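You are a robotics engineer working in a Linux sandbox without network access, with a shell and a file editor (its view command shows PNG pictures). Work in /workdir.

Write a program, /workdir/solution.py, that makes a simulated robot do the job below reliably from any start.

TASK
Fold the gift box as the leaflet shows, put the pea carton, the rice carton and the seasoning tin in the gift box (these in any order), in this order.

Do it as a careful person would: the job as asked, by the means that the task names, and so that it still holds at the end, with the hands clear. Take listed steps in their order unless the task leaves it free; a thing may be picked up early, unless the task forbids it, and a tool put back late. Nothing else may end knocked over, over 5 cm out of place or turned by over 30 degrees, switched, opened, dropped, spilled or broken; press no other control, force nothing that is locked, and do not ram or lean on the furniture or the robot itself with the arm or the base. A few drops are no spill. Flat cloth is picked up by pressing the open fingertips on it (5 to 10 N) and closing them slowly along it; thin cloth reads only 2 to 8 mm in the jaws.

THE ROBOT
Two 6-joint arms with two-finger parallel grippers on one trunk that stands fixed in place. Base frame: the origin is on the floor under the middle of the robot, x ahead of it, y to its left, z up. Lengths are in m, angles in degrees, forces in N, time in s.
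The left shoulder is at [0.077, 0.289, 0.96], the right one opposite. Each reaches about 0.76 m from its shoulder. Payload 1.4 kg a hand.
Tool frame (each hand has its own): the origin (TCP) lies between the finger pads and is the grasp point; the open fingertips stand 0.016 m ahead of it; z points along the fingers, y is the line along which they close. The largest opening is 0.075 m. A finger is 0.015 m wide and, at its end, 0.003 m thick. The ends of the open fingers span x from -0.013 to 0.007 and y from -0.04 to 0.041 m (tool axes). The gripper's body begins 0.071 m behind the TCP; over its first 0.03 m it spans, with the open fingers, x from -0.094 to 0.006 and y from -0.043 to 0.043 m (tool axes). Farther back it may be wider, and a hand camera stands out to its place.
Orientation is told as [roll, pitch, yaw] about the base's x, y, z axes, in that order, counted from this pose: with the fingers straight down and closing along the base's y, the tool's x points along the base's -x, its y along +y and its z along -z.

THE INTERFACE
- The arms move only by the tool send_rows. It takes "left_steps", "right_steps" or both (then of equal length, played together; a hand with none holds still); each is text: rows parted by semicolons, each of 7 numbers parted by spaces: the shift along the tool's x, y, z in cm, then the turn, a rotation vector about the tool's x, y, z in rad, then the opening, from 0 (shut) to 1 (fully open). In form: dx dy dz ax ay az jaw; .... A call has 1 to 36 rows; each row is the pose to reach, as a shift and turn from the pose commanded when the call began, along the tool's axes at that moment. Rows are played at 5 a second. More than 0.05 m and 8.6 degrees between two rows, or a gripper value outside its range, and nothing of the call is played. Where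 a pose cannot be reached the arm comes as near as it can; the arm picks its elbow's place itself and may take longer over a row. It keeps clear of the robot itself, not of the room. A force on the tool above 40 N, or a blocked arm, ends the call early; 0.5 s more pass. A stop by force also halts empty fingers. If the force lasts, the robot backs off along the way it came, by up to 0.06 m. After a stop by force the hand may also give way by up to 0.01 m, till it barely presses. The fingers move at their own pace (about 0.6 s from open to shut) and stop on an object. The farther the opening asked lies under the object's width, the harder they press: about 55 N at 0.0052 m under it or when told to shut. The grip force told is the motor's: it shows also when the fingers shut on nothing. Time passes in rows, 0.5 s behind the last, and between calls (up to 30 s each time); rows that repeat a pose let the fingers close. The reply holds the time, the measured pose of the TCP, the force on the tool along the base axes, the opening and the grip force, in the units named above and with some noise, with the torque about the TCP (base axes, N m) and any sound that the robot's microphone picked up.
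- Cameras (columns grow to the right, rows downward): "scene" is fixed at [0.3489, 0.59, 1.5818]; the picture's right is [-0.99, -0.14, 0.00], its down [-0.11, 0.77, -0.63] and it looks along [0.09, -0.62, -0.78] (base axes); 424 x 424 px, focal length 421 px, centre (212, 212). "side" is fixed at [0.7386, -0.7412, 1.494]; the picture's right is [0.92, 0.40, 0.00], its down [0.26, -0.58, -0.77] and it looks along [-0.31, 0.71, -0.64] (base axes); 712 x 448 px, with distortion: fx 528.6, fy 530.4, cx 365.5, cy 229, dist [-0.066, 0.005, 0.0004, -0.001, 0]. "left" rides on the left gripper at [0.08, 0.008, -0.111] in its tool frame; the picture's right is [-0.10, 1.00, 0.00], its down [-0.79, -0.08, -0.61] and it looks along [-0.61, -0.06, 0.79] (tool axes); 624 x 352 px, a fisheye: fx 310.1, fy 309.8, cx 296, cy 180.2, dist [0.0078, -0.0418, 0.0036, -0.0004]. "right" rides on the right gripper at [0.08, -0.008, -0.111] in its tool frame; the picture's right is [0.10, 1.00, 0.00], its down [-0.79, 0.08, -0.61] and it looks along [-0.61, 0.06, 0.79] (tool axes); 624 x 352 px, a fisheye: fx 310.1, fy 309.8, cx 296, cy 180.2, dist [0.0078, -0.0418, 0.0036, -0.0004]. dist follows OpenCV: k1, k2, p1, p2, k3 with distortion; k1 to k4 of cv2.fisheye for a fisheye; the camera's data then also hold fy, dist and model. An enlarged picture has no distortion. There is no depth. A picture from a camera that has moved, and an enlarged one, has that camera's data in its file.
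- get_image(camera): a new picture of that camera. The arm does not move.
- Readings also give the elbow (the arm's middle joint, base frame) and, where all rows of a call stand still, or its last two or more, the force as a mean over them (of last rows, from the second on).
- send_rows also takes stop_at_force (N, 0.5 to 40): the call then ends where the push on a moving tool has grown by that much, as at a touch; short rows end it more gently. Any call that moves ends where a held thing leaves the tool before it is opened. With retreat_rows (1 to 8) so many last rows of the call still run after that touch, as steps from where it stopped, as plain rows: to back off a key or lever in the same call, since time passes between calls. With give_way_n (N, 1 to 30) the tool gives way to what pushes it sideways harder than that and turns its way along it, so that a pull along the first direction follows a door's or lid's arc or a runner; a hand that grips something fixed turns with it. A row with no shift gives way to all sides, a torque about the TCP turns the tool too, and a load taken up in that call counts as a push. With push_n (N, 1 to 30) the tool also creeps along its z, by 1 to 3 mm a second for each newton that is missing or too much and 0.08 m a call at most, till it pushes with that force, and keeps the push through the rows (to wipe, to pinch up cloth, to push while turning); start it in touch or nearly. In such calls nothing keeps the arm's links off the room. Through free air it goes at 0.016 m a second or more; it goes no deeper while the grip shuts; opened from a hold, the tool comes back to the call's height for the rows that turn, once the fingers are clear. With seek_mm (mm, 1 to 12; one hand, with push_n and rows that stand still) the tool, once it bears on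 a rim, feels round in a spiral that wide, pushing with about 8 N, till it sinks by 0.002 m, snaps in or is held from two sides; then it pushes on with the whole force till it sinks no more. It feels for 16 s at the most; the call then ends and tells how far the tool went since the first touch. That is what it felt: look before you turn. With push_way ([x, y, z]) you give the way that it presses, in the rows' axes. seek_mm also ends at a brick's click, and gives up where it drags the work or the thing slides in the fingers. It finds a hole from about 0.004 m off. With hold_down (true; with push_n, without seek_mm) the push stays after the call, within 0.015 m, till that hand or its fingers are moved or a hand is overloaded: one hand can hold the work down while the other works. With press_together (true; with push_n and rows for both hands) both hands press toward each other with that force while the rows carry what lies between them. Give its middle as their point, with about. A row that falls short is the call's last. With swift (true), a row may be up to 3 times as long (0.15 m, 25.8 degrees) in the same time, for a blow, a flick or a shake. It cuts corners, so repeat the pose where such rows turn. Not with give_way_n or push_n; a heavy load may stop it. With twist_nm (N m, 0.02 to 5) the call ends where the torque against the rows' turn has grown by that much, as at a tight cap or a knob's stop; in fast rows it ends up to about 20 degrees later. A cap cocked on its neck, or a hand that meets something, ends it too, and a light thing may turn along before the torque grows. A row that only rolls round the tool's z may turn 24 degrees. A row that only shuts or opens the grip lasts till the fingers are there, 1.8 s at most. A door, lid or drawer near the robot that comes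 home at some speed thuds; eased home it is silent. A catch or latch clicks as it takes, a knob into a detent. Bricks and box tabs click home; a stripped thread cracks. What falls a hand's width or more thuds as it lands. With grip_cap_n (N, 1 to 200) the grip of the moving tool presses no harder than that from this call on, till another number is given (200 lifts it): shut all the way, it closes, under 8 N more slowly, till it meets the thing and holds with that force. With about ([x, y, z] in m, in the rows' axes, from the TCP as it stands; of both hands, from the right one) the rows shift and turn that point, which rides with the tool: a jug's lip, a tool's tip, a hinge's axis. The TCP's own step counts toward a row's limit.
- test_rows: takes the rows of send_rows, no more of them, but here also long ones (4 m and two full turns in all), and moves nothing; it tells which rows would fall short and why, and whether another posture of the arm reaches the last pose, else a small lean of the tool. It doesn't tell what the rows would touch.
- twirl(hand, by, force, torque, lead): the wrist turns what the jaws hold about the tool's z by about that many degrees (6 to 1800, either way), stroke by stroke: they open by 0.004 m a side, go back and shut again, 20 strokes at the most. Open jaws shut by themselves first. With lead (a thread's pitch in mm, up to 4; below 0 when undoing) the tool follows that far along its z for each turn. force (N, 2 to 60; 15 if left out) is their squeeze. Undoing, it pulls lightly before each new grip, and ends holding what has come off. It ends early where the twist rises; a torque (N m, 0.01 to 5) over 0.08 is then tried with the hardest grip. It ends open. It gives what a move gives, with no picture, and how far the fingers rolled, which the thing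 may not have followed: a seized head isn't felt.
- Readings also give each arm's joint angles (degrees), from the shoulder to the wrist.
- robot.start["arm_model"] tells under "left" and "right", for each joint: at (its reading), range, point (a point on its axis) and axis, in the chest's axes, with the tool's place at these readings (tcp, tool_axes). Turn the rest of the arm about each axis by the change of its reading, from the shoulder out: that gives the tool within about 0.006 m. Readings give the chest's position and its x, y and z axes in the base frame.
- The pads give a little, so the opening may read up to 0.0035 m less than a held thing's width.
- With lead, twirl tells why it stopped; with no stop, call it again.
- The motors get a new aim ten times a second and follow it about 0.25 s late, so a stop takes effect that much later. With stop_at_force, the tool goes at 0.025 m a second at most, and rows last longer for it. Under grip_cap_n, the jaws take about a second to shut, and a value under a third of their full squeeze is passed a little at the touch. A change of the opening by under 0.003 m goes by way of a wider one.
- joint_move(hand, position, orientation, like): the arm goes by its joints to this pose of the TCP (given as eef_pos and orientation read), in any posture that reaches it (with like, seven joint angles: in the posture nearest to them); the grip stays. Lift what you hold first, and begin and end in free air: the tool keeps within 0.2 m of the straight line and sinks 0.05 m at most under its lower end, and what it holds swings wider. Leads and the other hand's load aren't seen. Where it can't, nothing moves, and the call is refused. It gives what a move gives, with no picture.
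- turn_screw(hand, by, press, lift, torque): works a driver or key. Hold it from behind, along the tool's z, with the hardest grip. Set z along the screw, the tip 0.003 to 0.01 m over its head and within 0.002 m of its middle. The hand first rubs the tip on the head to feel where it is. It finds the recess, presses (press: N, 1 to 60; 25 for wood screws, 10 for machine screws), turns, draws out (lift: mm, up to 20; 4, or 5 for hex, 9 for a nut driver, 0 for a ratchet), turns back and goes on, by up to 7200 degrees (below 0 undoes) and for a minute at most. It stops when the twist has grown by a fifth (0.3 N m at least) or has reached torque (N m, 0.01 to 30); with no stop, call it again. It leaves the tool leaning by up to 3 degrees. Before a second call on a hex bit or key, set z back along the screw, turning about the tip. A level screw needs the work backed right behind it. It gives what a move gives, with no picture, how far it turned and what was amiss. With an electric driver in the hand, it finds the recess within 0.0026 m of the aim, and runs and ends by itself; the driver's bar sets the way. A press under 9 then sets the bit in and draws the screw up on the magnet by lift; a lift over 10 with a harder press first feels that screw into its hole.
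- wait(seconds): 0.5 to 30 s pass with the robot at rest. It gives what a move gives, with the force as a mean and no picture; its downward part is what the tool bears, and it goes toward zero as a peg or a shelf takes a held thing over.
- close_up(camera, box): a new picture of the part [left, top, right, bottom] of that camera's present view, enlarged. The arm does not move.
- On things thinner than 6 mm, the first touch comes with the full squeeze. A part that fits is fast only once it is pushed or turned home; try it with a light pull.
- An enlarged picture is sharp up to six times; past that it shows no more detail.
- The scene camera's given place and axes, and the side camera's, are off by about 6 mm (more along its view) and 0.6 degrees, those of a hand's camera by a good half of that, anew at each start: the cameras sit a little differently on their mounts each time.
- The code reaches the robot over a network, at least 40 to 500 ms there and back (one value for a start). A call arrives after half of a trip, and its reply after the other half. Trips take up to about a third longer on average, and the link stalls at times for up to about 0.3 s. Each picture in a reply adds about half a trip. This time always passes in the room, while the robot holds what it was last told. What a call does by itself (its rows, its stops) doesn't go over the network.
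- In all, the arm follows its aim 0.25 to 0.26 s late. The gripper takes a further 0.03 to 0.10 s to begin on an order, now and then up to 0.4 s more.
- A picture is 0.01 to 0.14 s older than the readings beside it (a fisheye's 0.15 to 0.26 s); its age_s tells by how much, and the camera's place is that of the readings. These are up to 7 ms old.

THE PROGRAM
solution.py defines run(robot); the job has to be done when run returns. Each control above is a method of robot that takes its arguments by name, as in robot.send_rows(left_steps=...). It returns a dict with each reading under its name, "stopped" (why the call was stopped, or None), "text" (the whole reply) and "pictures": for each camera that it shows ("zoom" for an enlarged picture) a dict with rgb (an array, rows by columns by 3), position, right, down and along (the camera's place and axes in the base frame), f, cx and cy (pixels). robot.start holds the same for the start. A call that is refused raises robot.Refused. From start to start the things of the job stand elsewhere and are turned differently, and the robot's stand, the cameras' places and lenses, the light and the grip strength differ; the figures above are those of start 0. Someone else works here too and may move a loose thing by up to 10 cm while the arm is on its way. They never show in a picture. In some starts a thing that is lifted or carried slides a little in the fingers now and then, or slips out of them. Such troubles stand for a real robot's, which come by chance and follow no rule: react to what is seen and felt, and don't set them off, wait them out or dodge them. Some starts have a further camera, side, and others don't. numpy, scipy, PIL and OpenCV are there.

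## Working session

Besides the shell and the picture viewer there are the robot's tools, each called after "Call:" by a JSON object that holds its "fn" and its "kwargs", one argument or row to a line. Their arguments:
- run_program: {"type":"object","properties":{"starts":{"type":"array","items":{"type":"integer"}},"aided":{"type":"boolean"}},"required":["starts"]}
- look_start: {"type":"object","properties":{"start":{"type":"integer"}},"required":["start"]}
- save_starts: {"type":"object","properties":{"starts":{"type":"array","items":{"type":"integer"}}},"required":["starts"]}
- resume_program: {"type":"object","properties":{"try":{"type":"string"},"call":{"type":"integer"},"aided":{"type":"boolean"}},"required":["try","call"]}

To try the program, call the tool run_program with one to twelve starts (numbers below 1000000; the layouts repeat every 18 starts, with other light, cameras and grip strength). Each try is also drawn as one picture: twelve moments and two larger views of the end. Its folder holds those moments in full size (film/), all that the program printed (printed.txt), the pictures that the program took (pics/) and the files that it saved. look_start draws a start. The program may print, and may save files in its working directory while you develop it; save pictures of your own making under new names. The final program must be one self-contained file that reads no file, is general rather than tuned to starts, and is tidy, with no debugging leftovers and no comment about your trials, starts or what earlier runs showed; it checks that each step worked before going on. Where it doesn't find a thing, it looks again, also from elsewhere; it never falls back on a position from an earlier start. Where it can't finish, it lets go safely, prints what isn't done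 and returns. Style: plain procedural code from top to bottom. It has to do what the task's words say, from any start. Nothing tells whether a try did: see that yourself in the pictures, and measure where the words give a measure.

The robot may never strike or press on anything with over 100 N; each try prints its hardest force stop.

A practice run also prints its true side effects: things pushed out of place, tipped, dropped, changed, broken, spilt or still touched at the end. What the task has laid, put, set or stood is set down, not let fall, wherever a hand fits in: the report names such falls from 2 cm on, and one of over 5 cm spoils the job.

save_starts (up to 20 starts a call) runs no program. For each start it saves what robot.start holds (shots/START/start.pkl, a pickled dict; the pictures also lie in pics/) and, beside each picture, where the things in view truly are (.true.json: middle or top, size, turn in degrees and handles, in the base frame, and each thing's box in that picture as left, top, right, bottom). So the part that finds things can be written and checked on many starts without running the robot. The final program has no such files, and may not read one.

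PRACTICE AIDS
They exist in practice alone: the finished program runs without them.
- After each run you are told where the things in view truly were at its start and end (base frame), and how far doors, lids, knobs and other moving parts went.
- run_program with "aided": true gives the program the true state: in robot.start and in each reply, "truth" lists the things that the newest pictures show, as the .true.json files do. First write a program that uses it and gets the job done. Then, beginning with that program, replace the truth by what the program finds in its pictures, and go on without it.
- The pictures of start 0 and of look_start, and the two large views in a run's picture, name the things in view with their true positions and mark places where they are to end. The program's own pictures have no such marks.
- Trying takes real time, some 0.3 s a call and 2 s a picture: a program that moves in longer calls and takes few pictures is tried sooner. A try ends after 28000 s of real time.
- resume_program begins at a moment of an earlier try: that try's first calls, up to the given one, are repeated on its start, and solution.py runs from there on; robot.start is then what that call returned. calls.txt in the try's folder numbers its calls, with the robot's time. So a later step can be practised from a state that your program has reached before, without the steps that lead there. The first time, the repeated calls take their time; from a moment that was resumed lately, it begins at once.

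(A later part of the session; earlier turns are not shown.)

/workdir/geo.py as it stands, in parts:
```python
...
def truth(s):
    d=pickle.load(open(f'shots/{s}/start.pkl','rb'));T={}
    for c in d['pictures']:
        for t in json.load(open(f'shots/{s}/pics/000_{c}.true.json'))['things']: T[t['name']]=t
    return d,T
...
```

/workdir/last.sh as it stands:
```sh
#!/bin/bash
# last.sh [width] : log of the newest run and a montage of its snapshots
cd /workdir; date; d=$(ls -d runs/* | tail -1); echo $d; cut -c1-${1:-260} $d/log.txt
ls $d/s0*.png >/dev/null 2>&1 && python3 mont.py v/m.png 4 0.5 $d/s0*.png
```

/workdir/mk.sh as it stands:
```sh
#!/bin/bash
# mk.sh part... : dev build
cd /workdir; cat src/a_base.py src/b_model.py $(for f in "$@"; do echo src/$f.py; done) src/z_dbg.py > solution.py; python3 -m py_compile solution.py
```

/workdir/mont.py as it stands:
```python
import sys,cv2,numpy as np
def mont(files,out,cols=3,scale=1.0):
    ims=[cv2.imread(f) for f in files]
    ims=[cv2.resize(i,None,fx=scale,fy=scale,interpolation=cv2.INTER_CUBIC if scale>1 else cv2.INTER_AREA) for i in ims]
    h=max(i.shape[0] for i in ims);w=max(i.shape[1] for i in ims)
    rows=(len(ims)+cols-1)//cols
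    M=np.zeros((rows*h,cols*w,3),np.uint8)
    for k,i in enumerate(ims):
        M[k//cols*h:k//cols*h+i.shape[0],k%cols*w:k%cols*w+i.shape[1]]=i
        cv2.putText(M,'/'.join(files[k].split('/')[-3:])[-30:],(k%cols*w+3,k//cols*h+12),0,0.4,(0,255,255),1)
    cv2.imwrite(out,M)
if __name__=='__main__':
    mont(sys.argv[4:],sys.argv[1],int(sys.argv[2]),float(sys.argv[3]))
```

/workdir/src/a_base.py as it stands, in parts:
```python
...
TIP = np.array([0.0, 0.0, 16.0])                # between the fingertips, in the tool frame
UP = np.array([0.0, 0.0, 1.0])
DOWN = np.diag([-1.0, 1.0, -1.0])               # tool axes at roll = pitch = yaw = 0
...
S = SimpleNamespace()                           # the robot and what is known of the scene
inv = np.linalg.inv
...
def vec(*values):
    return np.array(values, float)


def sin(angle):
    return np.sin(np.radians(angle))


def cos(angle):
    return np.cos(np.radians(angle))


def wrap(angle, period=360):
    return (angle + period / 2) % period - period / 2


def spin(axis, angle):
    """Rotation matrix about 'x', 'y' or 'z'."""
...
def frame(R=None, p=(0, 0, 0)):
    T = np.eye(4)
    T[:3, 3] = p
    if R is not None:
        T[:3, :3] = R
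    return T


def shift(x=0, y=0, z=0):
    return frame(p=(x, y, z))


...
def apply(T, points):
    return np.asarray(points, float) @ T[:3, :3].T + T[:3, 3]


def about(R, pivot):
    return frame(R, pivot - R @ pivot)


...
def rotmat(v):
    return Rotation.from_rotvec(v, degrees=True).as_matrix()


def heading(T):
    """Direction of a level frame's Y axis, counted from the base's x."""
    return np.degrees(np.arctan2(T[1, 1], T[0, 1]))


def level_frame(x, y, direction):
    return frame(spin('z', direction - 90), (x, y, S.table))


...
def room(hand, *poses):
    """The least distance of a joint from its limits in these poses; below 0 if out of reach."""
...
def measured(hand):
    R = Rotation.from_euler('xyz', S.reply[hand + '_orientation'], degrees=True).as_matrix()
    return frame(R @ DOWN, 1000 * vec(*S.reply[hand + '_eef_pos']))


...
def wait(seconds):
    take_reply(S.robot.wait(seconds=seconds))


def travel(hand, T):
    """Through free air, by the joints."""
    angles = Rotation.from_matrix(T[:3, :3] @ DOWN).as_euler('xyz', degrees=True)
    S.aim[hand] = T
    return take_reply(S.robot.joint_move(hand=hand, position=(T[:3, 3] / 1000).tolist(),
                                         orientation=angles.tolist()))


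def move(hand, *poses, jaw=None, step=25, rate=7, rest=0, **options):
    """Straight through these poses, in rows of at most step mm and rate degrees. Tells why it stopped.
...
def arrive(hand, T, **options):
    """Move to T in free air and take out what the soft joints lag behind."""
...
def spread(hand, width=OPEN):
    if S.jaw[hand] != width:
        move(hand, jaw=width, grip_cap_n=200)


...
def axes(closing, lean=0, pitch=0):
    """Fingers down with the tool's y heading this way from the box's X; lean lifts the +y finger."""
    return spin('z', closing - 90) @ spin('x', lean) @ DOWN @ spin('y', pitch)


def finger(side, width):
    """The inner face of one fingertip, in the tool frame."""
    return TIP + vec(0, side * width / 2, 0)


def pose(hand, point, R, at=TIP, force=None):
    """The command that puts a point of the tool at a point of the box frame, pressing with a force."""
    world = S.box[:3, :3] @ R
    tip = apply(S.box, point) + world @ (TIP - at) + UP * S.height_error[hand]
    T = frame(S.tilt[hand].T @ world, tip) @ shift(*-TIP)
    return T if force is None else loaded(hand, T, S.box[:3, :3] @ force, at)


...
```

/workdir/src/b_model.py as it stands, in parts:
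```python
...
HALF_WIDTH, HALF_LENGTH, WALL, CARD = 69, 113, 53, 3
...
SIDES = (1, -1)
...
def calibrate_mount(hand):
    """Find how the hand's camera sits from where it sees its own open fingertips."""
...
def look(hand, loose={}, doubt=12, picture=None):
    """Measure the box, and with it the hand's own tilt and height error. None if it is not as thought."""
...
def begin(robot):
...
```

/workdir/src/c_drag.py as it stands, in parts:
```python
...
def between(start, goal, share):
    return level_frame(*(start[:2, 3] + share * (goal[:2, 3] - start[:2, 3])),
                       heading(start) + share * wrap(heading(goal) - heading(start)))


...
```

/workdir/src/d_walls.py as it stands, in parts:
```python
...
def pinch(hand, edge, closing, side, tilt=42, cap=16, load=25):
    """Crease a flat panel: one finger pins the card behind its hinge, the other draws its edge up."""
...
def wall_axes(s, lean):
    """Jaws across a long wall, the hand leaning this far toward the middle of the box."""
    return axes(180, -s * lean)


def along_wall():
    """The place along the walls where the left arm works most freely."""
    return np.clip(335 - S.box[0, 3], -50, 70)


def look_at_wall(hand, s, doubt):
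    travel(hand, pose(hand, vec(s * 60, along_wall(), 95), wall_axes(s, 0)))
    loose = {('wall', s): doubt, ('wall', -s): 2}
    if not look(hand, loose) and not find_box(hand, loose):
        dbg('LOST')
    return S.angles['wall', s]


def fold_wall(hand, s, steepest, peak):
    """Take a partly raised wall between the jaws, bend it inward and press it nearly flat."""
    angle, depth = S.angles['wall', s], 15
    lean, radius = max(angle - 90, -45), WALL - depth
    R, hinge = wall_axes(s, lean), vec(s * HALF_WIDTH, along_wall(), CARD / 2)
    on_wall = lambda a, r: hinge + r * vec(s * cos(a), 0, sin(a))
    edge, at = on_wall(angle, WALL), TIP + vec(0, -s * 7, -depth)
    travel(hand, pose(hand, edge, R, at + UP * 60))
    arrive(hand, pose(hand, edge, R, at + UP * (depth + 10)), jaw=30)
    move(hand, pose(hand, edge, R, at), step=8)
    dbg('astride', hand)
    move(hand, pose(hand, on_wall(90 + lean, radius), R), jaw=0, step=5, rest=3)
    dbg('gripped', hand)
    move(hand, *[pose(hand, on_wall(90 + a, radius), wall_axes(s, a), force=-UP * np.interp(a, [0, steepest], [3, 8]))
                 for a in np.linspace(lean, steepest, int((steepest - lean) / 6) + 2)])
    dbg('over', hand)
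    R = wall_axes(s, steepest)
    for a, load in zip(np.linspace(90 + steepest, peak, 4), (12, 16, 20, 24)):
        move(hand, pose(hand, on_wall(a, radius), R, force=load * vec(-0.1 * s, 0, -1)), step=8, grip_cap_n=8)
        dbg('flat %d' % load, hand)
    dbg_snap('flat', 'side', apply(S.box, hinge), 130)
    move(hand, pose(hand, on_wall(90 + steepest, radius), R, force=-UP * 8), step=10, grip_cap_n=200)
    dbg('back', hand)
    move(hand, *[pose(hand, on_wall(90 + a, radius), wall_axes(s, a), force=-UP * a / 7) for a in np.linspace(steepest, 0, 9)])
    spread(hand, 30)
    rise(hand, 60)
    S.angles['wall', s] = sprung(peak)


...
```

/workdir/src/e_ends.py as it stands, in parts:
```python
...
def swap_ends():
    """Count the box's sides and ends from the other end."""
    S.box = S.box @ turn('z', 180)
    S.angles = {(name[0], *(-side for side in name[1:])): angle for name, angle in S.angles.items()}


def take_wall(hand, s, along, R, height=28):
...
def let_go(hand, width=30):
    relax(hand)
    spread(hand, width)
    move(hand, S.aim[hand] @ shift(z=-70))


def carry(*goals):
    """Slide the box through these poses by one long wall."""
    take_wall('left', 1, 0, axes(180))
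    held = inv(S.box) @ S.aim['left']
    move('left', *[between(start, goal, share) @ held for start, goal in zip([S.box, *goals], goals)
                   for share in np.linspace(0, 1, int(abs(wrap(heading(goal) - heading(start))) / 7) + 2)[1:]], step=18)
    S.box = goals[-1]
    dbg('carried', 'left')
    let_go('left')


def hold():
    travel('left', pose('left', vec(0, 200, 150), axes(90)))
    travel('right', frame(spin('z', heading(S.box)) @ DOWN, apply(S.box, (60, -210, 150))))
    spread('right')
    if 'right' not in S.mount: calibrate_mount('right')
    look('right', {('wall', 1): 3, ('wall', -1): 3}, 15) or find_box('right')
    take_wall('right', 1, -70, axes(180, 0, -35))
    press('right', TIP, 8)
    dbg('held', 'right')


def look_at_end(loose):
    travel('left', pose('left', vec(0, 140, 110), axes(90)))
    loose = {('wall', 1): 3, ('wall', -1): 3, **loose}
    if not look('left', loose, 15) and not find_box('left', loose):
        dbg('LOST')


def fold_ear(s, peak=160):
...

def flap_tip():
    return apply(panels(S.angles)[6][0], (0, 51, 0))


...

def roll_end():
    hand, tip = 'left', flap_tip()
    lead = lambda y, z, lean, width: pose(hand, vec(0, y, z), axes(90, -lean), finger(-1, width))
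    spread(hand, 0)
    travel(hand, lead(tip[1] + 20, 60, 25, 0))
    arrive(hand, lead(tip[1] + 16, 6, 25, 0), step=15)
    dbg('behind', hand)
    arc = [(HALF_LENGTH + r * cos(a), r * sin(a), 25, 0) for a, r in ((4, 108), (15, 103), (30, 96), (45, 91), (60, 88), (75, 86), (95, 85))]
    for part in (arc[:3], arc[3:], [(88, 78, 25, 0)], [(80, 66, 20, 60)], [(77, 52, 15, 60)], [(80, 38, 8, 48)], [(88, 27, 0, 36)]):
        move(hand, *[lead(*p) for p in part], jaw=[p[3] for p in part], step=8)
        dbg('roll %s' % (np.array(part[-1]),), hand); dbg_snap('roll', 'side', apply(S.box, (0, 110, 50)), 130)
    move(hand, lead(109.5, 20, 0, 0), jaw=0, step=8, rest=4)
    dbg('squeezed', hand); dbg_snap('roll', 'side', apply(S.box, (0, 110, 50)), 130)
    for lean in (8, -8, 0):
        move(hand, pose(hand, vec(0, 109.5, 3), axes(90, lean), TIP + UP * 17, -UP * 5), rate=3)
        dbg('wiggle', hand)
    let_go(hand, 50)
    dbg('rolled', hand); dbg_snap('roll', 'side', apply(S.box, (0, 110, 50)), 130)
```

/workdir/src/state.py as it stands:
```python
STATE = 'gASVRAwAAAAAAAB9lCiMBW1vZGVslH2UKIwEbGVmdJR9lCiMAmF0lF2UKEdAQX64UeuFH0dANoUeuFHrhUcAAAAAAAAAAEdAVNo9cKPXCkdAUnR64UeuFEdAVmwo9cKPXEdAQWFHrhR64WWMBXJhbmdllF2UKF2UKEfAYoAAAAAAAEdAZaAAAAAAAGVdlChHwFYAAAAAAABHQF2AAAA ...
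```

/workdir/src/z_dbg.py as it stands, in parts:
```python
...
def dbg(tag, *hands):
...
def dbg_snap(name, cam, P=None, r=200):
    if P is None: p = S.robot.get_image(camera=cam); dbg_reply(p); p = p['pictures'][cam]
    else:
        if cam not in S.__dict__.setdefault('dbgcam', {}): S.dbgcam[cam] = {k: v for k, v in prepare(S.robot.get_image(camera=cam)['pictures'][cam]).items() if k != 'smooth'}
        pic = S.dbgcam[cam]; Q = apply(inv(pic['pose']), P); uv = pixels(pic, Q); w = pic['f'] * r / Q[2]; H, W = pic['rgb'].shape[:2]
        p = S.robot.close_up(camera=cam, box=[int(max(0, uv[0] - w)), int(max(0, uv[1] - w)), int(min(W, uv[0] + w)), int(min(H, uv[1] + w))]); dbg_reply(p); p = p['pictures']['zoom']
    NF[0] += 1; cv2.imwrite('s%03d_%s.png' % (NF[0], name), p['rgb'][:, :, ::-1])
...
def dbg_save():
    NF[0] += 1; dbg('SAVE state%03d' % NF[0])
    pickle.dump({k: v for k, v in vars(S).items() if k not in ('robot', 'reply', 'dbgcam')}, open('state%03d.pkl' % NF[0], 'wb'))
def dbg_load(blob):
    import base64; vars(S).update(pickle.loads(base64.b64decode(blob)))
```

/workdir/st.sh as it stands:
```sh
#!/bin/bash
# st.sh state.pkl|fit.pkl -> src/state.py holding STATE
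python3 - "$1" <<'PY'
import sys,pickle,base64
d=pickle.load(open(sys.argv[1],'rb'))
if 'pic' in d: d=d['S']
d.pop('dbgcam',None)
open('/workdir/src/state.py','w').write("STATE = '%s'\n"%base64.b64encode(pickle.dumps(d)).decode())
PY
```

```bash
cd /workdir
python3 - <<'EOF'
s=open('/workdir/src/d_walls.py').read()
a=s.index('def fold_wall')
new='''def fold_wall(hand, s, peak):
    """Take a partly raised wall between the jaws, bend it far inward and hold it there till the crease has set."""
    angle, depth = S.angles['wall', s], 16
    first, radius = max(angle, 45), WALL - depth
    hinge = vec(s * HALF_WIDTH, along_wall(), CARD / 2)
    on_wall = lambda a, r: hinge + r * vec(s * cos(a), 0, sin(a))
    bent = lambda a: pose(hand, on_wall(a, radius), wall_axes(s, a - 90), force=-UP * np.interp(a, [45, 90, 138, 152], [0, 3, 8, 20]))
    edge, R, at = on_wall(angle, WALL), wall_axes(s, first - 90), TIP + vec(0, -s * 7, -depth)
    travel(hand, pose(hand, edge, R, at + UP * 60))
    arrive(hand, pose(hand, edge, R, at + UP * (depth + 10)), jaw=30)
    move(hand, pose(hand, edge, R, at), step=8)
    dbg('astride', hand)
    move(hand, bent(first), jaw=0, step=5, rest=3, grip_cap_n=200)
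    dbg('gripped', hand)
    angles = np.linspace(first, peak, int((peak - first) / 5) + 2)
    move(hand, *map(bent, angles), rate=8.5)
    dbg('over', hand)
    wait(7)
    dbg('held', hand)
    move(hand, *map(bent, np.linspace(peak, sprung(peak), 12)), rate=8.5)
    spread(hand, 30)
    move(hand, measured(hand) @ shift(z=-50))
    S.angles['wall', s] = sprung(peak)
    for e in SIDES:
        S.angles['ear', s, e] = np.interp(peak, [140, 153], [0, -20])


def sprung(peak):
    """The angle to which a crease springs back after it was held at this one."""
    return 0.57 * peak


def raise_wall(hand, s, peak):
    angle = look_at_wall(hand, s, 3)
    for _ in range(5):
        if angle > 60:
            return
        if angle < 15:
            pinch(hand, vec(s * (HALF_WIDTH + WALL * cos(angle)), along_wall(), 0), 180, -s)
            S.angles['wall', s] += 20
            angle = look_at_wall(hand, s, 10)
        else:
            fold_wall(hand, s, peak)
            angle = look_at_wall(hand, -s, 3) * 0 + S.angles['wall', s]
'''
open('/workdir/src/d_walls.py','w').write(s[:a]+new)

s=open('/workdir/src/e_ends.py').read()
a=s.index('def carry'); b=s.index('def hold')
s=s[:a]+'''def carry(*goals):
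    """Slide the box through these poses by one long wall."""
    path = [between(start, goal, share) for start, goal in zip([S.box, *goals], goals)
            for share in np.linspace(0, 1, int(abs(wrap(heading(goal) - heading(start))) / 7) + 2)[1:]]
    s, R = max([(s, axes(closing)) for s in SIDES for closing in (0, 180)],
               key=lambda grasp: room('left', *[box @ frame(grasp[1], (grasp[0] * HALF_WIDTH, 0, 45)) for box in [S.box, *path[::-4]]]))
    take_wall('left', s, 0, R)
    held = inv(S.box) @ S.aim['left']
    move('left', *[box @ held for box in path], step=18)
    S.box = goals[-1]
    dbg('carried %d' % s, 'left')
    let_go('left')


'''+s[b:]
a=s.index('def flap_tip')
s=s[:a]+'''def roll_end():
    hand = 'left'

    def lead(y, z, lean, width=0, force=(0, 0)):
        return pose(hand, vec(0, y, z), axes(90, -lean, -0.6 * max(0, lean - 25)), finger(-1, width), -vec(0, *force))

    spread(hand, 0)
    travel(hand, lead(255, 50, 42))
    move(hand, lead(250, 12, 42), step=15)
    down, held = measured('right'), S.aim['right']
    up = S.box @ shift(z=42) @ about(spin('x', 3) @ spin('y', 18), vec(HALF_WIDTH, -70, 0)) @ inv(S.box) @ down
    move('right', down, up, step=12)
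    dbg('lifted', hand, 'right')
    move(hand, lead(200, 12, 42), step=12)
    dbg('under', hand, 'right')
    move('right', down, held, step=12)
    dbg('lowered', hand, 'right')
    move(hand, *[lead(HALF_LENGTH + r * cos(a), r * sin(a), lean, force=(2, 0))
                 for a, r, lean in ((20, 80, 42), (35, 74, 40), (50, 70, 35), (70, 70, 25), (90, 70, 15))],
         lead(100, 73, 15, force=(3, 1)), lead(86, 74, 20, force=(3, 2)), step=10)
    dbg('raised', hand); dbg_save()
    for p in [(80, 70, 22, 55, (2, 3)), (78, 55, 15, 55, (1, 5)), (80, 40, 8, 48, (0, 5)), (86, 28, 0, 40, (0, 4)), (109.5, 22, 0, 0, (0, 3))]:
        move(hand, lead(*p), jaw=p[3], step=8)
        dbg('roll %s' % (p,), hand)
    move(hand, rest=3)
    dbg('squeezed', hand); dbg_snap('roll', 'side', apply(S.box, (0, 110, 50)), 130)
    let_go(hand, 50)
    dbg('rolled', hand); dbg_snap('roll', 'side', apply(S.box, (0, 110, 50)), 130)
'''
s=s.replace("""    travel('right', frame(spin('z', heading(S.box)) @ DOWN, apply(S.box, (60, -210, 150))))
    spread('right')
    if 'right' not in S.mount: calibrate_mount('right')
""","""    travel('right', frame(spin('z', heading(S.box)) @ DOWN, apply(S.box, (60, -210, 150))))
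    spread('right')
""").replace("look('right', {('wall', 1): 3, ('wall', -1): 3}, 15)","look('right', {('wall', 1): 3, ('wall', -1): 3, ('ear', -1, -1): 5}, 15)")
open('/workdir/src/e_ends.py','w').write(s)
EOF
cat > src/x3.py <<'EOF'


def run(robot):
    begin(robot); dbg_load(STATE)
    h = 'left'
    calibrate_mount('right')
    look_at_wall(h, 1, 8)
    fold_wall(h, 1, 152)
    raise_wall(h, -1, 140)
    swap_ends()
    carry(level_frame(310, 310, 135), level_frame(335, 230, 88))
    dbg_save()
    hold()
    for s in SIDES:
        look_at_end({('ear', s, 1): 6})
        fold_ear(s)
    look_at_end({('ear', s, 1): 4 for s in SIDES})
    dbg_save()
    roll_end()
EOF
./mk.sh c_drag d_walls e_ends state x3
```

```text
(no output)
```

Call:
{"fn": "resume_program", "kwargs": {
  "try": "027_start14",
  "call": 43,
  "aided": true
}}

```text
start 14: the program ran to its end; ended at 230 s after 99 calls; force stops 0; side effects: gift front is still touched; picture: runs/033_start14/film.png
truly, at the start (base frame, m): gift box middle [0.41, 0.142, 0.741], turned -94.0 degrees; pea carton middle [0.53, -0.313, 0.772], turned -153.0 degrees; gift box inside top [0.414, 0.142, 0.743], turned -94.0 degrees; rice carton middle [0.492, -0.238, 0.772], turned -153.0 degrees; seasoning tin middle [0.615, -0.223, 0.772], turned 117.0 degrees; gift box front wall middle [0.314, 0.149, 0.741], turned to 0.0 degrees (shut 90.0, open 0.0); gift box right front ear middle [0.306, 0.008, 0.741], turned to 0.0 degrees (shut 90.0, open 0.0); gift box right outer wall middle [0.401, 0.003, 0.741], turned to 0.0 degrees (shut 90.0, open 0.0); gift box right wall top middle [0.399, -0.027, 0.741], turned to 0.0 degrees (shut 90.0, open 0.0); gift box right inner wall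 middle [0.397, -0.056, 0.741], turned to 0.0 degrees (shut 90.0, open 0.0); gift box back wall middle [0.505, 0.136, 0.741], turned to 0.0 degrees (shut 90.0, open 0.0); gift box right back ear middle [0.495, -0.004, 0.741], turned to 0.0 degrees (shut 90.0, open 0.0); gift box left front ear middle [0.325, 0.289, 0.741], turned to 0.0 degrees (shut 90.0, open 0.0); gift box left outer wall middle [0.419, 0.282, 0.741], turned to 0.0 degrees (shut 90.0, open 0.0); gift box left wall top middle [0.421, 0.312, 0.741], turned to 0.0 degrees (shut 90.0, open 0.0); gift box left back ear middle [0.513, 0.277, 0.741], turned to 0.0 degrees (shut 90.0, open 0.0)
truly, at the end (base frame, m): gift box middle [0.347, 0.231, 0.741], turned 88.0 degrees; pea carton middle [0.53, -0.313, 0.772], turned -153.0 degrees; gift box inside top [0.343, 0.231, 0.743], turned 88.0 degrees; rice carton middle [0.492, -0.238, 0.772], turned -153.0 degrees; seasoning tin middle [0.615, -0.223, 0.772], turned 117.0 degrees; gift box left front ear middle [0.411, 0.088, 0.767], turned to -1.1 degrees (shut 90.0, open 0.0); gift box right back ear middle [0.311, 0.346, 0.768], turned to 81.7 degrees (shut 90.0, open 0.0); gift box right front ear middle [0.389, 0.345, 0.766], turned to 79.6 degrees (shut 90.0, open 0.0); gift box front wall middle [0.415, 0.228, 0.768], turned to 91.9 degrees (shut 90.0, open 0.0); gift box left outer wall middle [0.342, 0.091, 0.742], turned to 0.4 degrees (shut 90.0, open 0.0); gift box right outer wall middle [0.351, 0.37, 0.742], turned to 0.6 degrees (shut 90.0, open 0.0); gift box right inner wall middle [0.353, 0.419, 0.767], turned to 0.6 degrees (shut 90.0, open 0.0); gift box right wall top middle [0.352, 0.399, 0.745], turned to 47.3 degrees (shut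 90.0, open 0.0); gift box left wall top middle [0.341, 0.061, 0.742], turned to -0.0 degrees (shut 90.0, open 0.0); gift box left inner wall middle [0.34, 0.031, 0.742], turned to -0.0 degrees (shut 90.0, open 0.0); gift box back wall middle [0.277, 0.233, 0.768], turned to 87.8 degrees (shut 90.0, open 0.0)
truly, parts that move: gift box front wall turns from 90 (shut) to 0 (open) degrees: 0 at the start, 0 to 136.5 on the way, 91.9 at the end; gift box right front ear turns from 90 (shut) to 0 (open) degrees: 0 at the start, -2.6 to 148 on the way, 79.6 at the end; gift box right outer wall turns from 90 (shut) to 0 (open) degrees: 0 at the start, 0 to 4.3 on the way, 0.6 at the end; gift box right wall top turns from 90 (shut) to 0 (open) degrees: 0 at the start, -0.1 to 47.4 on the way, 47.3 at the end; gift box right inner wall turns from 90 (shut) to 0 (open) degrees: 0 at the start, 0 to 1.9 on the way, 0.6 at the end; gift box back wall turns from 90 (shut) to 0 (open) degrees: 0 at the start, 0 to 150.5 on the way, 87.8 at the end; gift box right back ear turns from 90 (shut) to 0 (open) degrees: 0 at the start, -40.9 to 156.5 on the way, 81.7 at the end; gift box left front ear turns from 90 (shut) to 0 (open) degrees: 0 at the start, -2.6 to 0.6 on the way, -1.1 at the end
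```

```bash
cd /workdir && ./last.sh
```

```text
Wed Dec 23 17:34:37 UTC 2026
runs/033_start14
  63 mount right [ 0.3 -1.3  0.5] [-0.  0.  0. -0.]
  64 fit1 115/14 d[-0.   0.8  3.9 -0.1  0.3  0. ] sd[1.8 1.4 1.1] w+ 17~3(20) w- 0~2(0)
  69 astride | l tip [103.3  55.8   9.7] lean 45.2 F [ 1. -0.  1.] o30.2 g0 | box [275, 321, 741] h10 t0 w+=20
  71 gripped | l tip [90.9 57.2 30.3] lean 46.5 F [1. 0. 0.] o2.0 g52 | box [275, 330, 746] h10 t3 w-=2 w+=40
  76 over | l tip [30.1 67.1 21.9] lean -60.4 F [-1.  0. 25.] o3.2 g52 | box [278, 316, 741] h9 t0 e+-=-10 e++=-10 w+=144
  84 held | l tip [27.3 66.9 17.5] lean -59.9 F [-3. -0. 21.] o2.3 g52 | box [278, 316, 741] h9 t0 e+-=-41 e++=-45 w+=150
  92 fit2 113/11 d[-4.2 -0.6  0.   0.8 -1.   0.1] sd[1.3 1.8 1.3] w- 0~2(1) w+ 88~1(88)
  99 land2 | l tip [-93.1  61.7  -1.8] lean -0.8 F [ 1. -1. 23.] o74.2 g0 | box [272, 314, 741] h10 t0 e+-=-20 e++=-22 w+=88
 104 pinch | l tip [-93.9  61.8   1.3] lean -0.9 F [-1.  0. 23.] o67.9 g14 | box [272, 316, 741] h10 t0 e+-=-20 e++=-22 w+=88
 107    tilt | l tip [-76.  58.  16.] lean 37.4 F [-3.  2. 18.] o56.8 g6 | box [272, 313, 741] h10 t0 e+-=-20 e++=-22 w-=48 w+=88
 112 fit3 97/15 d[ 0.1 -4.8  3.4 -0.1 -0.6 -0.3] sd[1.6 3.1 1.5] w- 23~3(22) w+ 89~1(88)
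 117 astride | l tip [-104.2   63.    16.8] lean -44.6 F [ 1. -1.  1.] o29.6 g0 | box [272, 310, 741] h10 t0 e+-=-20 e++=-22 w-=22 w+=88
 119 gripped | l tip [-92.6  61.6  31. ] lean -46.4 F [-0.  1.  0.] o2.3 g52 | box [272, 301, 745] h9 t3 e+-=-20 e++=-22 w-=38 w+=88
 124 over | l tip [-32.2  51.3  17.4] lean 46.4 F [ 2. -3. 10.] o2.3 g52 | box [269, 301, 741] h10 t0 e+-=-20 e++=-22 w-=136 w+=88
 132 held | l tip [-32.   51.3  17.2] lean 46.4 F [ 1. -4.  9.] o2.3 g52 | box [269, 301, 741] h10 t0 e--=-3 e-+=-3 e+-=-20 e++=-22 w-=136 w+=88
 138 fit4 102/7 d[ -6.2 -11.4   1.   -0.7   1.3  -0.3] sd[1.5 1.5 1.6] w+ 87~1(88) w- 79~1(78)
 144 take | l tip [73.7  2.4 27.5] lean -0.4 F [1. 1. 2.] o2.0 g52 | box [269, 302, 741] h-170 t0 e--=-22 e-+=-20 w-=87 w+=88
 150 carried 1 | l tip [72.   2.8 27.9] lean -5.3 F [-1.  1. -1.] o2.0 g52 | box [337, 230, 743] h88 t1 e--=-22 e-+=-20 w-=87 w+=84
 153 SAVE state005
 156 fit6 177/17 d[11.2 -5.5  4.1 -2.   0.1 -1.1] sd[2.1 0.4 2.2] w+ 80~1(80) w- 87~1(87) e-- -22~1(-22)
 162 take | r tip [ 73.9 -67.2  30. ] lean 0.2 F [-0. -1.  1.] o2.0 g52 | box [349, 232, 742] h89 t0 e--=-22 e-+=-20 w-=87 w+=90
 164 held | r tip [ 73.1 -69.1  27.2] lean 0.2 F [ 1. -0.  9.] o2.0 g52 | box [349, 232, 742] h88 t0 e--=-22 e-+=-20 w-=87 w+=91
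 166 fit7 187/2 d[ 5.5  8.6 -2.5  1.  -0.4  2.3] sd[1.5 1.  1.3] w+ 90~1(91) w- 88~1(87) e++ 0~1(-1)
 172 ear | l tip [ 68.5 151.8  29.6] lean 0.2 F [ 1. -1. -0.] o2.0 g52 | box [349, 231, 742] h89 t0 e--=-22 e-+=-20 w-?87 w+=91
 178 ear over | l tip [44.3 72.9 31.1] lean 1.2 F [-3.  2.  1.] o2.6 g52 | r tip [ 65.1 -80.9  27.2] lean 0.4 F [4. 1. 7.] o2.3 g52 | box [347, 230, 742] h90 t0 e--?-22 e-+=-20 e++=148 w-=87 w+=89
 184 fit8 137/4 d[ 5.2  4.1 -3.2 -0.9  0.2 -0.5] sd[1.5 1.4 1.7] w+ 92~1(90) w- 87~3(87) e-+ -18~6(-20)
 190 ear | l tip [-85.1 148.1  31.7] lean 0.2 F [-0.  1.  0.] o2.0 g52 | box [349, 231, 742] h88 t0 e--?-22 e-+=-18 e++=79 w-=92 w+=90
 197 ear over | l tip [-57.   72.6  30.5] lean -0.2 F [ 1. -3. -0.] o2.3 g51 | r tip [ 59.1 -83.4  27.1] lean 1.4 F [-1. -0.  7.] o2.0 g52 | box [350, 236, 743] h86 t1 e--?-22 e-+=156 e++=79 w-=87 w+=91
 203 fit9 183/4 d[-1.6  4.3 -1.6 -0.3 -0.3 -1.3] sd[1.4 1.4 1.8] w+ 91~1(90) w- 87~3(88) e++ 91~4(79) e-+ 91~4(82)
 203 SAVE state010
 210 lifted | l tip [ -0.2 252.8  14.2] lean -41.2 F [0. 0. 0.] o0.0 g39 | r tip [ 65.3 -92.4  48.4] lean 16.2 F [ 1.  1. -2.] o2.0 g52 | box [355, 241, 773] h88 t11 e--=-22 e-+=82 e++=79 w-?88 w+=67
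 212 under | l tip [  0.4 208.8   9.4] lean -40.9 F [0. 4. 0.] o0.0 g39 | r tip [ 68.5 -90.5  54.7] lean 15.4 F [ 1.  0. -1.] o2.0 g52 | box [345, 228, 757] h88 t9 e--=-22 e-+=82 e++=79 w-?88 w+=66
 214 lowered | l tip [  0.7 207.5   9.3] lean -40.9 F [-0.  3.  1.] o0.0 g39 | r tip [  57.6 -100.4   26.7] lean 0.6 F [-4. -9. 13.] o2.0 g52 | box [343, 219, 742] h88 t0 e--=-22 e-+=82 e++=79 E+=4 i+=2 t+=2 w-?88 w+=90
 219 raised | l tip [-3.5 75.7 74.5] lean -22.2 F [ 2.  0. -1.] o0.0 g39 | box [343, 220, 742] h88 t0 e--?-22 e-+=82 e++=79 t+=47 w-=88 w+=90
 219 SAVE state011
 220 roll (80, 70, 22, 55, (2, 3)) | l tip [-2.9 98.6 57.5] lean -22.5 F [-0. -0.  0.] o54.8 g0 | box [343, 220, 742] h88 t0 e--?-22 e-+=82 e++=79 t+=47 w-=88 w+=90
 221 roll (78, 55, 15, 55, (1, 5)) | l tip [ -2.8 105.5  38.8] lean -14.5 F [-2. -1.  0.] o54.8 g0 | box [343, 220, 742] h88 t0 e--?-22 e-+=82 e++=79 t+=47 w-=88 w+=90
 222 roll (80, 40, 8, 48, (0, 5)) | l tip [ -2.2 108.4  27.9] lean -7.2 F [ 1.  0. -0.] o47.8 g0 | box [343, 220, 742] h88 t0 e--?-22 e-+=82 e++=79 t+=47 w-=88 w+=90
 224 roll (86, 28, 0, 40, (0, 4)) | l tip [ -2.8 107.4  21.3] lean -0.0 F [1. 1. 0.] o40.0 g0 | box [343, 220, 742] h88 t0 e--?-22 e-+=82 e++=79 t+=47 w-=88 w+=90
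 225 roll (109.5, 22, 0, 0, (0, 3)) | l tip [ -3.8 103.4  19.3] lean -0.6 F [-2. -3.  0.] o2.3 g52 | box [347, 230, 742] h88 t0 e--?-22 e-+=82 e++=88 t+=47 w-=88 w+=92
 226 squeezed | l tip [ -3.7 103.6  19.3] lean -0.5 F [-1. -3. -1.] o2.3 g52 | box [347, 230, 742] h88 t0 e--?-22 e-+=82 e++=88 t+=47 w-=88 w+=92
 230 rolled | l tip [ -8.4 107.5  87.3] lean -0.4 F [-0.  0.  0.] o49.6 g0 | box [347, 231, 741] h88 t0 e--?-22 e-+=82 e++=80 t+=47 w-=88 w+=92
```

```bash
cd /workdir && awk '$1>202 && $1<220' runs/033_start14/moves.txt | cut -c1-220; grep -n "as much" runs/033_start14/moves.txt | head; ls runs/033_start14/film runs/033_start14/pics | head -40; grep -n "20[5-9]\.\|21[0-4]\." runs/033_start14/calls.txt
```

```text
202.3 l at [329.2 349.8 850.1] rpy [-1.9 -1.9 -1.2] aim-at [ 2.2 -1.3  2.4] rot [-0.5 -0.5 -0. ] F [-0.2  0.2 -0.7] M [0.04, -0.06, 0.02] o25.2 g0 q [-10.  15. 117.  46.  88. -11.]
203.3 l at [357.7 377.2 861.5] rpy [-2.  -2.5 -0.9] aim-at [1.4 0.7 0. ] rot [-0.4  0.1 -0.3] F [-2.7 -0.4  0.3] M [0.03, 0.0, 0.06] o25.2 g0 q [-14.  20. 108.  50.  87. -15.]
204.8 l at [358.2 377.7 861.6] rpy [-2.2 -2.5 -1.3] aim-at [ 0.9  0.2 -0.1] rot [-0.2  0.1  0.1] F [-1.  -0.7 -0.8] M [0.0, 0.02, 0.0] o0.0 g39 q [-14.  21. 107.  50.  87. -15.]
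206.2 l at [362.3 508.7 796. ] rpy [-44.7  -9.7   4.7] aim-at [ 0.9 -1.1 -0.7] rot [-0.7 -0.3 -0. ] F [-2.4 -3.4  0.7] M [0.03, 0.04, -0.03] o0.0 g39 q [-46.  63.  62.  82.  52. -55.]
206.2 r at [414.8 142.9 784.8] rpy [  1.5 -33.2  84.9] aim-at [-19.7 -28.6 -41.3] rot [-7.3  3.8  0.6] F [ 0.2 -0.4  6.5] M [0.25, 0.04, -0.25] o2.0 g52 q [ 48.  61.  60.  33.  69. -33.]
207.5 l at [363.  505.3 759.5] rpy [-44.6 -10.1   4.5] aim-at [ 0.  -2.7 -2.2] rot [-0.8  0.1  0.2] F [-2.9 -1.7  0.5] M [0.03, 0.03, -0.02] o0.0 g39 q [-46.  67.  64.  77.  52. -55.]
207.5 r at [413.3 143.6 784.4] rpy [  1.5 -33.1  85.1] aim-at [-18.2 -29.3 -40.9] rot [-7.2  3.8  0.4] F [-0.7 -0.2  6.3] M [0.1, 0.02, -0.12] o2.0 g52 q [ 48.  61.  60.  33.  69. -33.]
210.0 r at [419.3 137.5 805.2] rpy [ 19.2 -31.8  75.5] aim-at [ 7.9  3.2 19.6] rot [2.6 2.9 0.2] F [ 1.2  0.6 -2. ] M [-0.07, -0.01, 0.02] o2.0 g52 q [ 44.  79.  19.  64.  57. -32.]
211.6 l at [361.4 461.2 754.9] rpy [-44.4 -10.8   4.8] aim-at [-0.6 -8.5  2.4] rot [-1.1  0.8 -0.2] F [0.5 4.3 0.3] M [0.02, 0.04, -0.02] o0.0 g39 q [-42.  59.  81.  64.  50. -50.]
211.6 r at [422.4 139.1 811.4] rpy [ 18.4 -32.7  75.8] aim-at [ 4.8  1.6 13.4] rot [1.9 3.8 0.4] F [ 0.8  0.2 -0.6] M [-0.01, -0.08, 0.01] o2.0 g52 q [ 43.  78.  21.  63.  57. -32.]
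214.1 l at [361.8 459.9 754.8] rpy [-44.4 -10.7   4.5] aim-at [-1.  -7.2  2.5] rot [-1.   0.7  0.1] F [0.  2.7 0.7] M [-0.02, -0.02, 0.05] o0.0 g39 q [-42.  59.  81.  64.  50. -50.]
214.1 r at [407.7 130.5 784.3] rpy [  0.7 -31.5  85.8] aim-at [-12.6 -16.2 -40.8] rot [-5.6  4.3  0. ] F [-4.3 -8.7 12.9] M [0.76, 0.1, 0.13] o2.0 g52 q [ 48.  58.  64.  32.  71. -34.]
218.6 l at [354.6 324.2 823.3] rpy [-24.8  -1.8  -2. ] aim-at [-0.6 -1.7 -1. ] rot [-0.4  0.1 -0.3] F [ 1.7  0.3 -0.9] M [0.0, 0.03, 0.03] o0.0 g39 q [-15.  29. 109.  48.  66. -19.]
runs/033_start14/film:
00_62s.png
01_77s.png
02_90s.png
03_96s.png
04_110s.png
05_124s.png
06_140s.png
07_158s.png
08_178s.png
09_188s.png
10_212s.png
11_230s.png

runs/033_start14/pics:
055_right.json
055_right.png
057_left.json
057_left.png
073_left.json
073_left.png
087_left.json
087_left.png
102_left.json
102_left.png
116_right.json
116_right.png
125_left.json
125_left.png
138_left.json
138_left.png
151_left.json
151_left.png
167_side.json
167_side.png
168_zoom.json
168_zoom.png
172_zoom.json
172_zoom.png
125:125 206.2 s joint_move
126:126 207.5 s send_rows
127:127 210.0 s send_rows
128:128 211.6 s send_rows
129:129 214.1 s send_rows
```

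```bash
cd /workdir && cat geo.py | head -30; python3 - <<'EOF'
from geo import truth
import numpy as np
for s in range(18):
    d,T=truth(s)
    if s==0: print([k for k in T if 'gift' not in k]); print({k:v for k,v in T.items() if 'board' in k or 'leaflet' in k})
    b=T['gift box']
    print(s,'box',np.round(np.array(b['centre'][:2])*1000),round(b['yaw']%180),[ (k[:12],np.round(np.array(v['centre'][:2])*1000).astype(int).tolist(),round(v['yaw'])) for k,v in T.items() if 'gift' not in k and 'centre' in v], list(d['pictures']))
EOF
```

```text
import json,pickle,numpy as np
def truth(s):
    d=pickle.load(open(f'shots/{s}/start.pkl','rb'));T={}
    for c in d['pictures']:
        for t in json.load(open(f'shots/{s}/pics/000_{c}.true.json'))['things']: T[t['name']]=t
    return d,T
if __name__=='__main__':
    acc={}
    for s in range(18):
        d,T=truth(s)
        b=T['gift box'];c=np.array(b['centre']);a=np.radians(b['yaw'])
        R=np.array([[np.cos(a),np.sin(a),0],[-np.sin(a),np.cos(a),0],[0,0,1]])
        for n,t in T.items():
            if 'moves' in t:
                for k in('centre','pivot'): acc.setdefault((n,k),[]).append(R@(np.array(t[k])-c))
                for h in t.get('handles',[]): acc.setdefault((n,'h'),[]).append(R@(np.array(h)-c))
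    for k in sorted(acc): print(k,np.round(np.mean(acc[k],0)*1000,1),len(acc[k]))
['pea carton', 'rice carton', 'seasoning tin']
{}
0 box [394. 172.] 131 [('pea carton', [487, -289], -124), ('rice carton', [418, -242], -124), ('seasoning ti', [518, -170], 146)] ['scene', 'right', 'left', 'side']
1 box [365. 141.] 128 [('pea carton', [450, -229], 82), ('rice carton', [533, -240], 82), ('seasoning ti', [475, -349], -8)] ['scene', 'right', 'left', 'side']
2 box [415. 250.] 74 [('pea carton', [499, -177], -56), ('rice carton', [429, -224], -56), ('seasoning ti', [399, -104], -146)] ['scene', 'right', 'left', 'side']
3 box [391. 289.] 118 [('pea carton', [395, -123], 123), ('rice carton', [465, -77], 123), ('seasoning ti', [494, -197], 33), ('maple board', [457, -140], 33)] ['scene', 'right', 'left', 'side']
4 box [367. 310.] 70 [('pea carton', [379, -203], -59), ('rice carton', [307, -246], -59), ('seasoning ti', [284, -124], -149), ('maple board', [319, -183], -149)] ['scene', 'right', 'left', 'side']
5 box [507. 171.] 86 [('pea carton', [514, -190], 3), ('rice carton', [519, -274], 3), ('seasoning ti', [401, -239], -87)] ['scene', 'right', 'left', 'side']
6 box [413.  98.] 82 [('pea carton', [437, -361], -174), ('rice carton', [428, -278], -174), ('seasoning ti', [548, -307], 96)] ['scene', 'right', 'left', 'side']
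7 box [446.  97.] 69 [('pea carton', [464, -302], -176), ('rice carton', [458, -219], -176), ('seasoning ti', [577, -252], 94)] ['scene', 'right', 'left', 'side']
8 box [400. 224.] 118 [('pea carton', [612, -220], -55), ('rice carton', [543, -268], -55), ('seasoning ti', [511, -149], -145)] ['scene', 'right', 'left', 'side']
9 box [386. 311.] 68 [('pea carton', [518, -198], 111), ('rice carton', [596, -167], 111), ('seasoning ti', [599, -291], 21)] ['scene', 'right', 'left', 'side']
10 box [432. 185.] 75 [('pea carton', [536, -172], -31), ('rice carton', [493, -243], -31), ('seasoning ti', [415, -148], -121), ('maple board', [473, -183], -121)] ['scene', 'right', 'left', 'side']
11 box [455. 202.] 81 [('pea carton', [445, -312], 178), ('rice carton', [448, -228], 178), ('seasoning ti', [562, -274], 88), ('maple board', [494, -272], 88)] ['scene', 'right', 'left', 'side']
12 box [493. 263.] 110 [('pea carton', [513, -199], -61), ('rice carton', [440, -240], -61), ('seasoning ti', [420, -118], -151), ('maple board', [453, -178], -151)] ['scene', 'right', 'left', 'side']
13 box [354. 178.] 98 [('pea carton', [576, -327], -66), ('rice carton', [500, -362], -66), ('seasoning ti', [490, -239], -156)] ['scene', 'right', 'left', 'side']
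14 box [410. 142.] 86 [('pea carton', [530, -313], -153), ('rice carton', [492, -238], -153), ('seasoning ti', [615, -223], 117)] ['scene', 'right', 'left', 'side']
15 box [433. 376.] 67 [('pea carton', [482, -123], -132), ('rice carton', [420, -67], -132), ('seasoning ti', [528, -8], 138), ('maple board', [483, -59], 138)] ['scene', 'right', 'left', 'side']
16 box [300. 203.] 71 [('pea carton', [536, -197], -79), ('rice carton', [453, -212], -79), ('seasoning ti', [474, -91], -169)] ['scene', 'right', 'left', 'side']
17 box [411. 215.] 62 [('pea carton', [328, -114], 72), ('rice carton', [408, -140], 72), ('seasoning ti', [332, -237], -18), ('maple board', [353, -172], -18)] ['scene', 'right', 'left', 'side']
```

```bash
cd /workdir; awk '$2>201 && $2<206' runs/033_start14/calls.txt; ./st.sh runs/033_start14/state010.pkl; python3 - <<'EOF'
s=open('/workdir/src/e_ends.py').read()
s=s.replace("""    up = S.box @ shift(z=42) @ about(spin('x', 3) @ spin('y', 18), vec(HALF_WIDTH, -70, 0)) @ inv(S.box) @ down
""","""    up = shift(z=16) @ about(rotmat(8 * S.box[:3, 0]), apply(down, TIP)) @ down
""").replace("-0.6 * max(0, lean - 25)","-max(0, lean - 25)")
s=s.replace("""    move('right', down, up, step=12)
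    dbg('lifted', hand, 'right')
""","""    move('right', down, up, step=12, rest=1)
    dbg('lifted', hand, 'right'); dbg_snap('lift', 'side', apply(S.box, (0, 110, 50)), 170)
""")
open('/workdir/src/e_ends.py','w').write(s)
EOF
cat > src/x2.py <<'EOF'


def run(robot):
    begin(robot); dbg_load(STATE)
    roll_end()
EOF
./mk.sh c_drag d_walls e_ends state x2
```

```text
120 201.1 s send_rows
121 202.3 s send_rows
122 203.3 s joint_move
123 203.5 s get_image
124 204.8 s send_rows
```

Call:
{"fn": "resume_program", "kwargs": {
  "try": "033_start14",
  "call": 122,
  "aided": true
}}

```text
start 14: the program ran to its end; ended at 231 s after 20 calls; force stops 0; side effects: gift front is still touched; picture: runs/034_start14/film.png
truly, at the start (base frame, m): gift box middle [0.41, 0.142, 0.741], turned -94.0 degrees; pea carton middle [0.53, -0.313, 0.772], turned -153.0 degrees; gift box inside top [0.414, 0.142, 0.743], turned -94.0 degrees; rice carton middle [0.492, -0.238, 0.772], turned -153.0 degrees; seasoning tin middle [0.615, -0.223, 0.772], turned 117.0 degrees; gift box front wall middle [0.314, 0.149, 0.741], turned to 0.0 degrees (shut 90.0, open 0.0); gift box right front ear middle [0.306, 0.008, 0.741], turned to 0.0 degrees (shut 90.0, open 0.0); gift box right outer wall middle [0.401, 0.003, 0.741], turned to 0.0 degrees (shut 90.0, open 0.0); gift box right wall top middle [0.399, -0.027, 0.741], turned to 0.0 degrees (shut 90.0, open 0.0); gift box right inner wall middle [0.397, -0.056, 0.741], turned to 0.0 degrees (shut 90.0, open 0.0); gift box back wall middle [0.505, 0.136, 0.741], turned to 0.0 degrees (shut 90.0, open 0.0); gift box right back ear middle [0.495, -0.004, 0.741], turned to 0.0 degrees (shut 90.0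, open 0.0); gift box left front ear middle [0.325, 0.289, 0.741], turned to 0.0 degrees (shut 90.0, open 0.0); gift box left outer wall middle [0.419, 0.282, 0.741], turned to 0.0 degrees (shut 90.0, open 0.0); gift box left wall top middle [0.421, 0.312, 0.741], turned to 0.0 degrees (shut 90.0, open 0.0); gift box left back ear middle [0.513, 0.277, 0.741], turned to 0.0 degrees (shut 90.0, open 0.0)
truly, at the end (base frame, m): gift box middle [0.347, 0.225, 0.742], turned 89.0 degrees; pea carton middle [0.53, -0.313, 0.772], turned -153.0 degrees; gift box inside top [0.343, 0.225, 0.743], turned 89.0 degrees; rice carton middle [0.492, -0.238, 0.772], turned -153.0 degrees; seasoning tin middle [0.615, -0.223, 0.772], turned 117.0 degrees; gift box left front ear middle [0.413, 0.083, 0.767], turned to -1.1 degrees (shut 90.0, open 0.0); gift box right inner wall middle [0.35, 0.349, 0.806], turned to 30.5 degrees (shut 90.0, open 0.0); gift box front wall middle [0.416, 0.223, 0.768], turned to 89.5 degrees (shut 90.0, open 0.0); gift box right wall top middle [0.35, 0.37, 0.786], turned to 57.5 degrees (shut 90.0, open 0.0); gift box left outer wall middle [0.344, 0.085, 0.742], turned to 0.9 degrees (shut 90.0, open 0.0); gift box right outer wall middle [0.35, 0.355, 0.762], turned to 51.3 degrees (shut 90.0, open 0.0); gift box right front ear middle [0.388, 0.335, 0.767], turned to 86.9 degrees (shut 90.0, open 0.0); gift box right back ear middle [0.31, 0.338, 0.769], turned to 84.8 degrees (shut 90.0, open 0.0); gift box left wall top middle [0.343, 0.055, 0.742], turned to 1.3 degrees (shut 90.0, open 0.0); gift box left inner wall middle [0.342, 0.026, 0.744], turned to 1.3 degrees (shut 90.0, open 0.0); gift box left back ear middle [0.262, 0.088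, 0.766], turned to -21.6 degrees (shut 90.0, open 0.0)
truly, parts that move: gift box front wall turns from 90 (shut) to 0 (open) degrees: 0 at the start, 0 to 136.5 on the way, 89.5 at the end; gift box right front ear turns from 90 (shut) to 0 (open) degrees: 0 at the start, -2.6 to 151.4 on the way, 86.9 at the end; gift box right outer wall turns from 90 (shut) to 0 (open) degrees: 0 at the start, 0 to 90.8 on the way, 51.3 at the end; gift box right wall top turns from 90 (shut) to 0 (open) degrees: 0 at the start, -0.1 to 100.7 on the way, 57.5 at the end; gift box right inner wall turns from 90 (shut) to 0 (open) degrees: 0 at the start, 0 to 57.4 on the way, 30.5 at the end; gift box back wall turns from 90 (shut) to 0 (open) degrees: 0 at the start, 0 to 150.5 on the way, 86.8 at the end; gift box right back ear turns from 90 (shut) to 0 (open) degrees: 0 at the start, -40.9 to 156.3 on the way, 84.8 at the end; gift box left front ear turns from 90 (shut) to 0 (open) degrees: 0 at the start, -2.6 to 0.6 on the way, -1.1 at the end
```

```bash
cd /workdir && ./last.sh
```

```text
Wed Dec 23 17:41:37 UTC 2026
runs/034_start14
 210 lifted | l tip [ -0.2 252.3  14.2] lean -41.3 F [ 1.  0. -0.] o0.0 g39 | r tip [ 61.2 -88.5  37.3] lean 1.5 F [ 2.  2. -0.] o2.0 g53 | box [344, 233, 758] h88 t6 e--=-22 e-+=82 e++=80 E-=2 i-=2 t-=2 w-=88 w+=90
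 212 under | l tip [ -0.7 203.4  11. ] lean -41.8 F [ 1.  3. -1.] o0.0 g39 | r tip [ 61.2 -88.6  37. ] lean 1.5 F [ 2.  0. -0.] o2.0 g52 | box [344, 232, 758] h88 t6 e--=-22 e-+=82 e++=80 E-=2 i-=2 t-=2 w-?88 w+=90
 214 lowered | l tip [ -0.9 203.5  10.6] lean -41.8 F [-0.  2. -0.] o0.0 g39 | r tip [ 61.6 -88.9  27.3] lean 1.3 F [1. 0. 8.] o2.0 g52 | box [347, 229, 742] h88 t0 e--=-22 e-+=82 e++=80 E+=10 i+=5 t+=5 w-?88 w+=90
 218 raised | l tip [ 1.7 98.8 71.3] lean -16.7 F [-1.  5.  1.] o0.0 g39 | box [347, 229, 741] h88 t0 e--?-22 e-+=90 e++=90 E+=90 i+=2 t+=19 w-=85 w+=89
 218 SAVE state002
 220 roll (80, 70, 22, 55, (2, 3)) | l tip [  1.4 117.6  63.1] lean -18.7 F [-2.  4.  4.] o54.2 g0 | box [347, 225, 741] h89 t0 e--=-22 e-+=94 e++=97 E+=91 i+=8 t+=32 w-?85 w+=89
 221 roll (78, 55, 15, 55, (1, 5)) | l tip [  2.8 111.8  53.4] lean -14.0 F [-1.  3.  8.] o54.5 g0 | box [347, 225, 741] h89 t0 e--?-22 e-+=94 e++=96 E+=91 i+=7 t+=87 w-=85 w+=89
 222 roll (80, 40, 8, 48, (0, 5)) | l tip [  2.4 109.   52.2] lean -7.8 F [ 1.  2. 16.] o47.6 g0 | box [347, 225, 741] h89 t0 e--?-22 e-+=92 e++=91 E+=91 i+=11 t+=100 w-=86 w+=89
 223 roll (86, 28, 0, 40, (0, 4)) | l tip [  2.4 104.8  53.4] lean -1.4 F [ 0.  1. 22.] o39.4 g0 | box [347, 225, 741] h89 t0 e--?-22 e-+=92 e++=90 E+=91 i+=15 t+=101 w-=87 w+=89
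 225 roll (109.5, 22, 0, 0, (0, 3)) | l tip [ 2.1 96.2 52.4] lean -3.2 F [-0. -1. 22.] o9.9 g52 | box [347, 225, 741] h89 t0 e--?-22 e-+=90 e++=90 E+=90 i+=57 t+=100 w-=87 w+=90
 226 squeezed | l tip [ 2.1 96.3 52.4] lean -3.1 F [-1. -3. 23.] o9.9 g52 | box [347, 225, 741] h89 t0 e--?-22 e-+=90 e++=90 E+=90 i+=57 t+=100 w-=87 w+=90
 230 rolled | l tip [ -3.3 102.  119.8] lean -3.3 F [ 1. -1. -0.] o49.9 g0 | box [347, 225, 742] h89 t0 e--=-22 e-+=85 e++=87 E+=51 i+=30 t+=58 w-?87 w+=90
```

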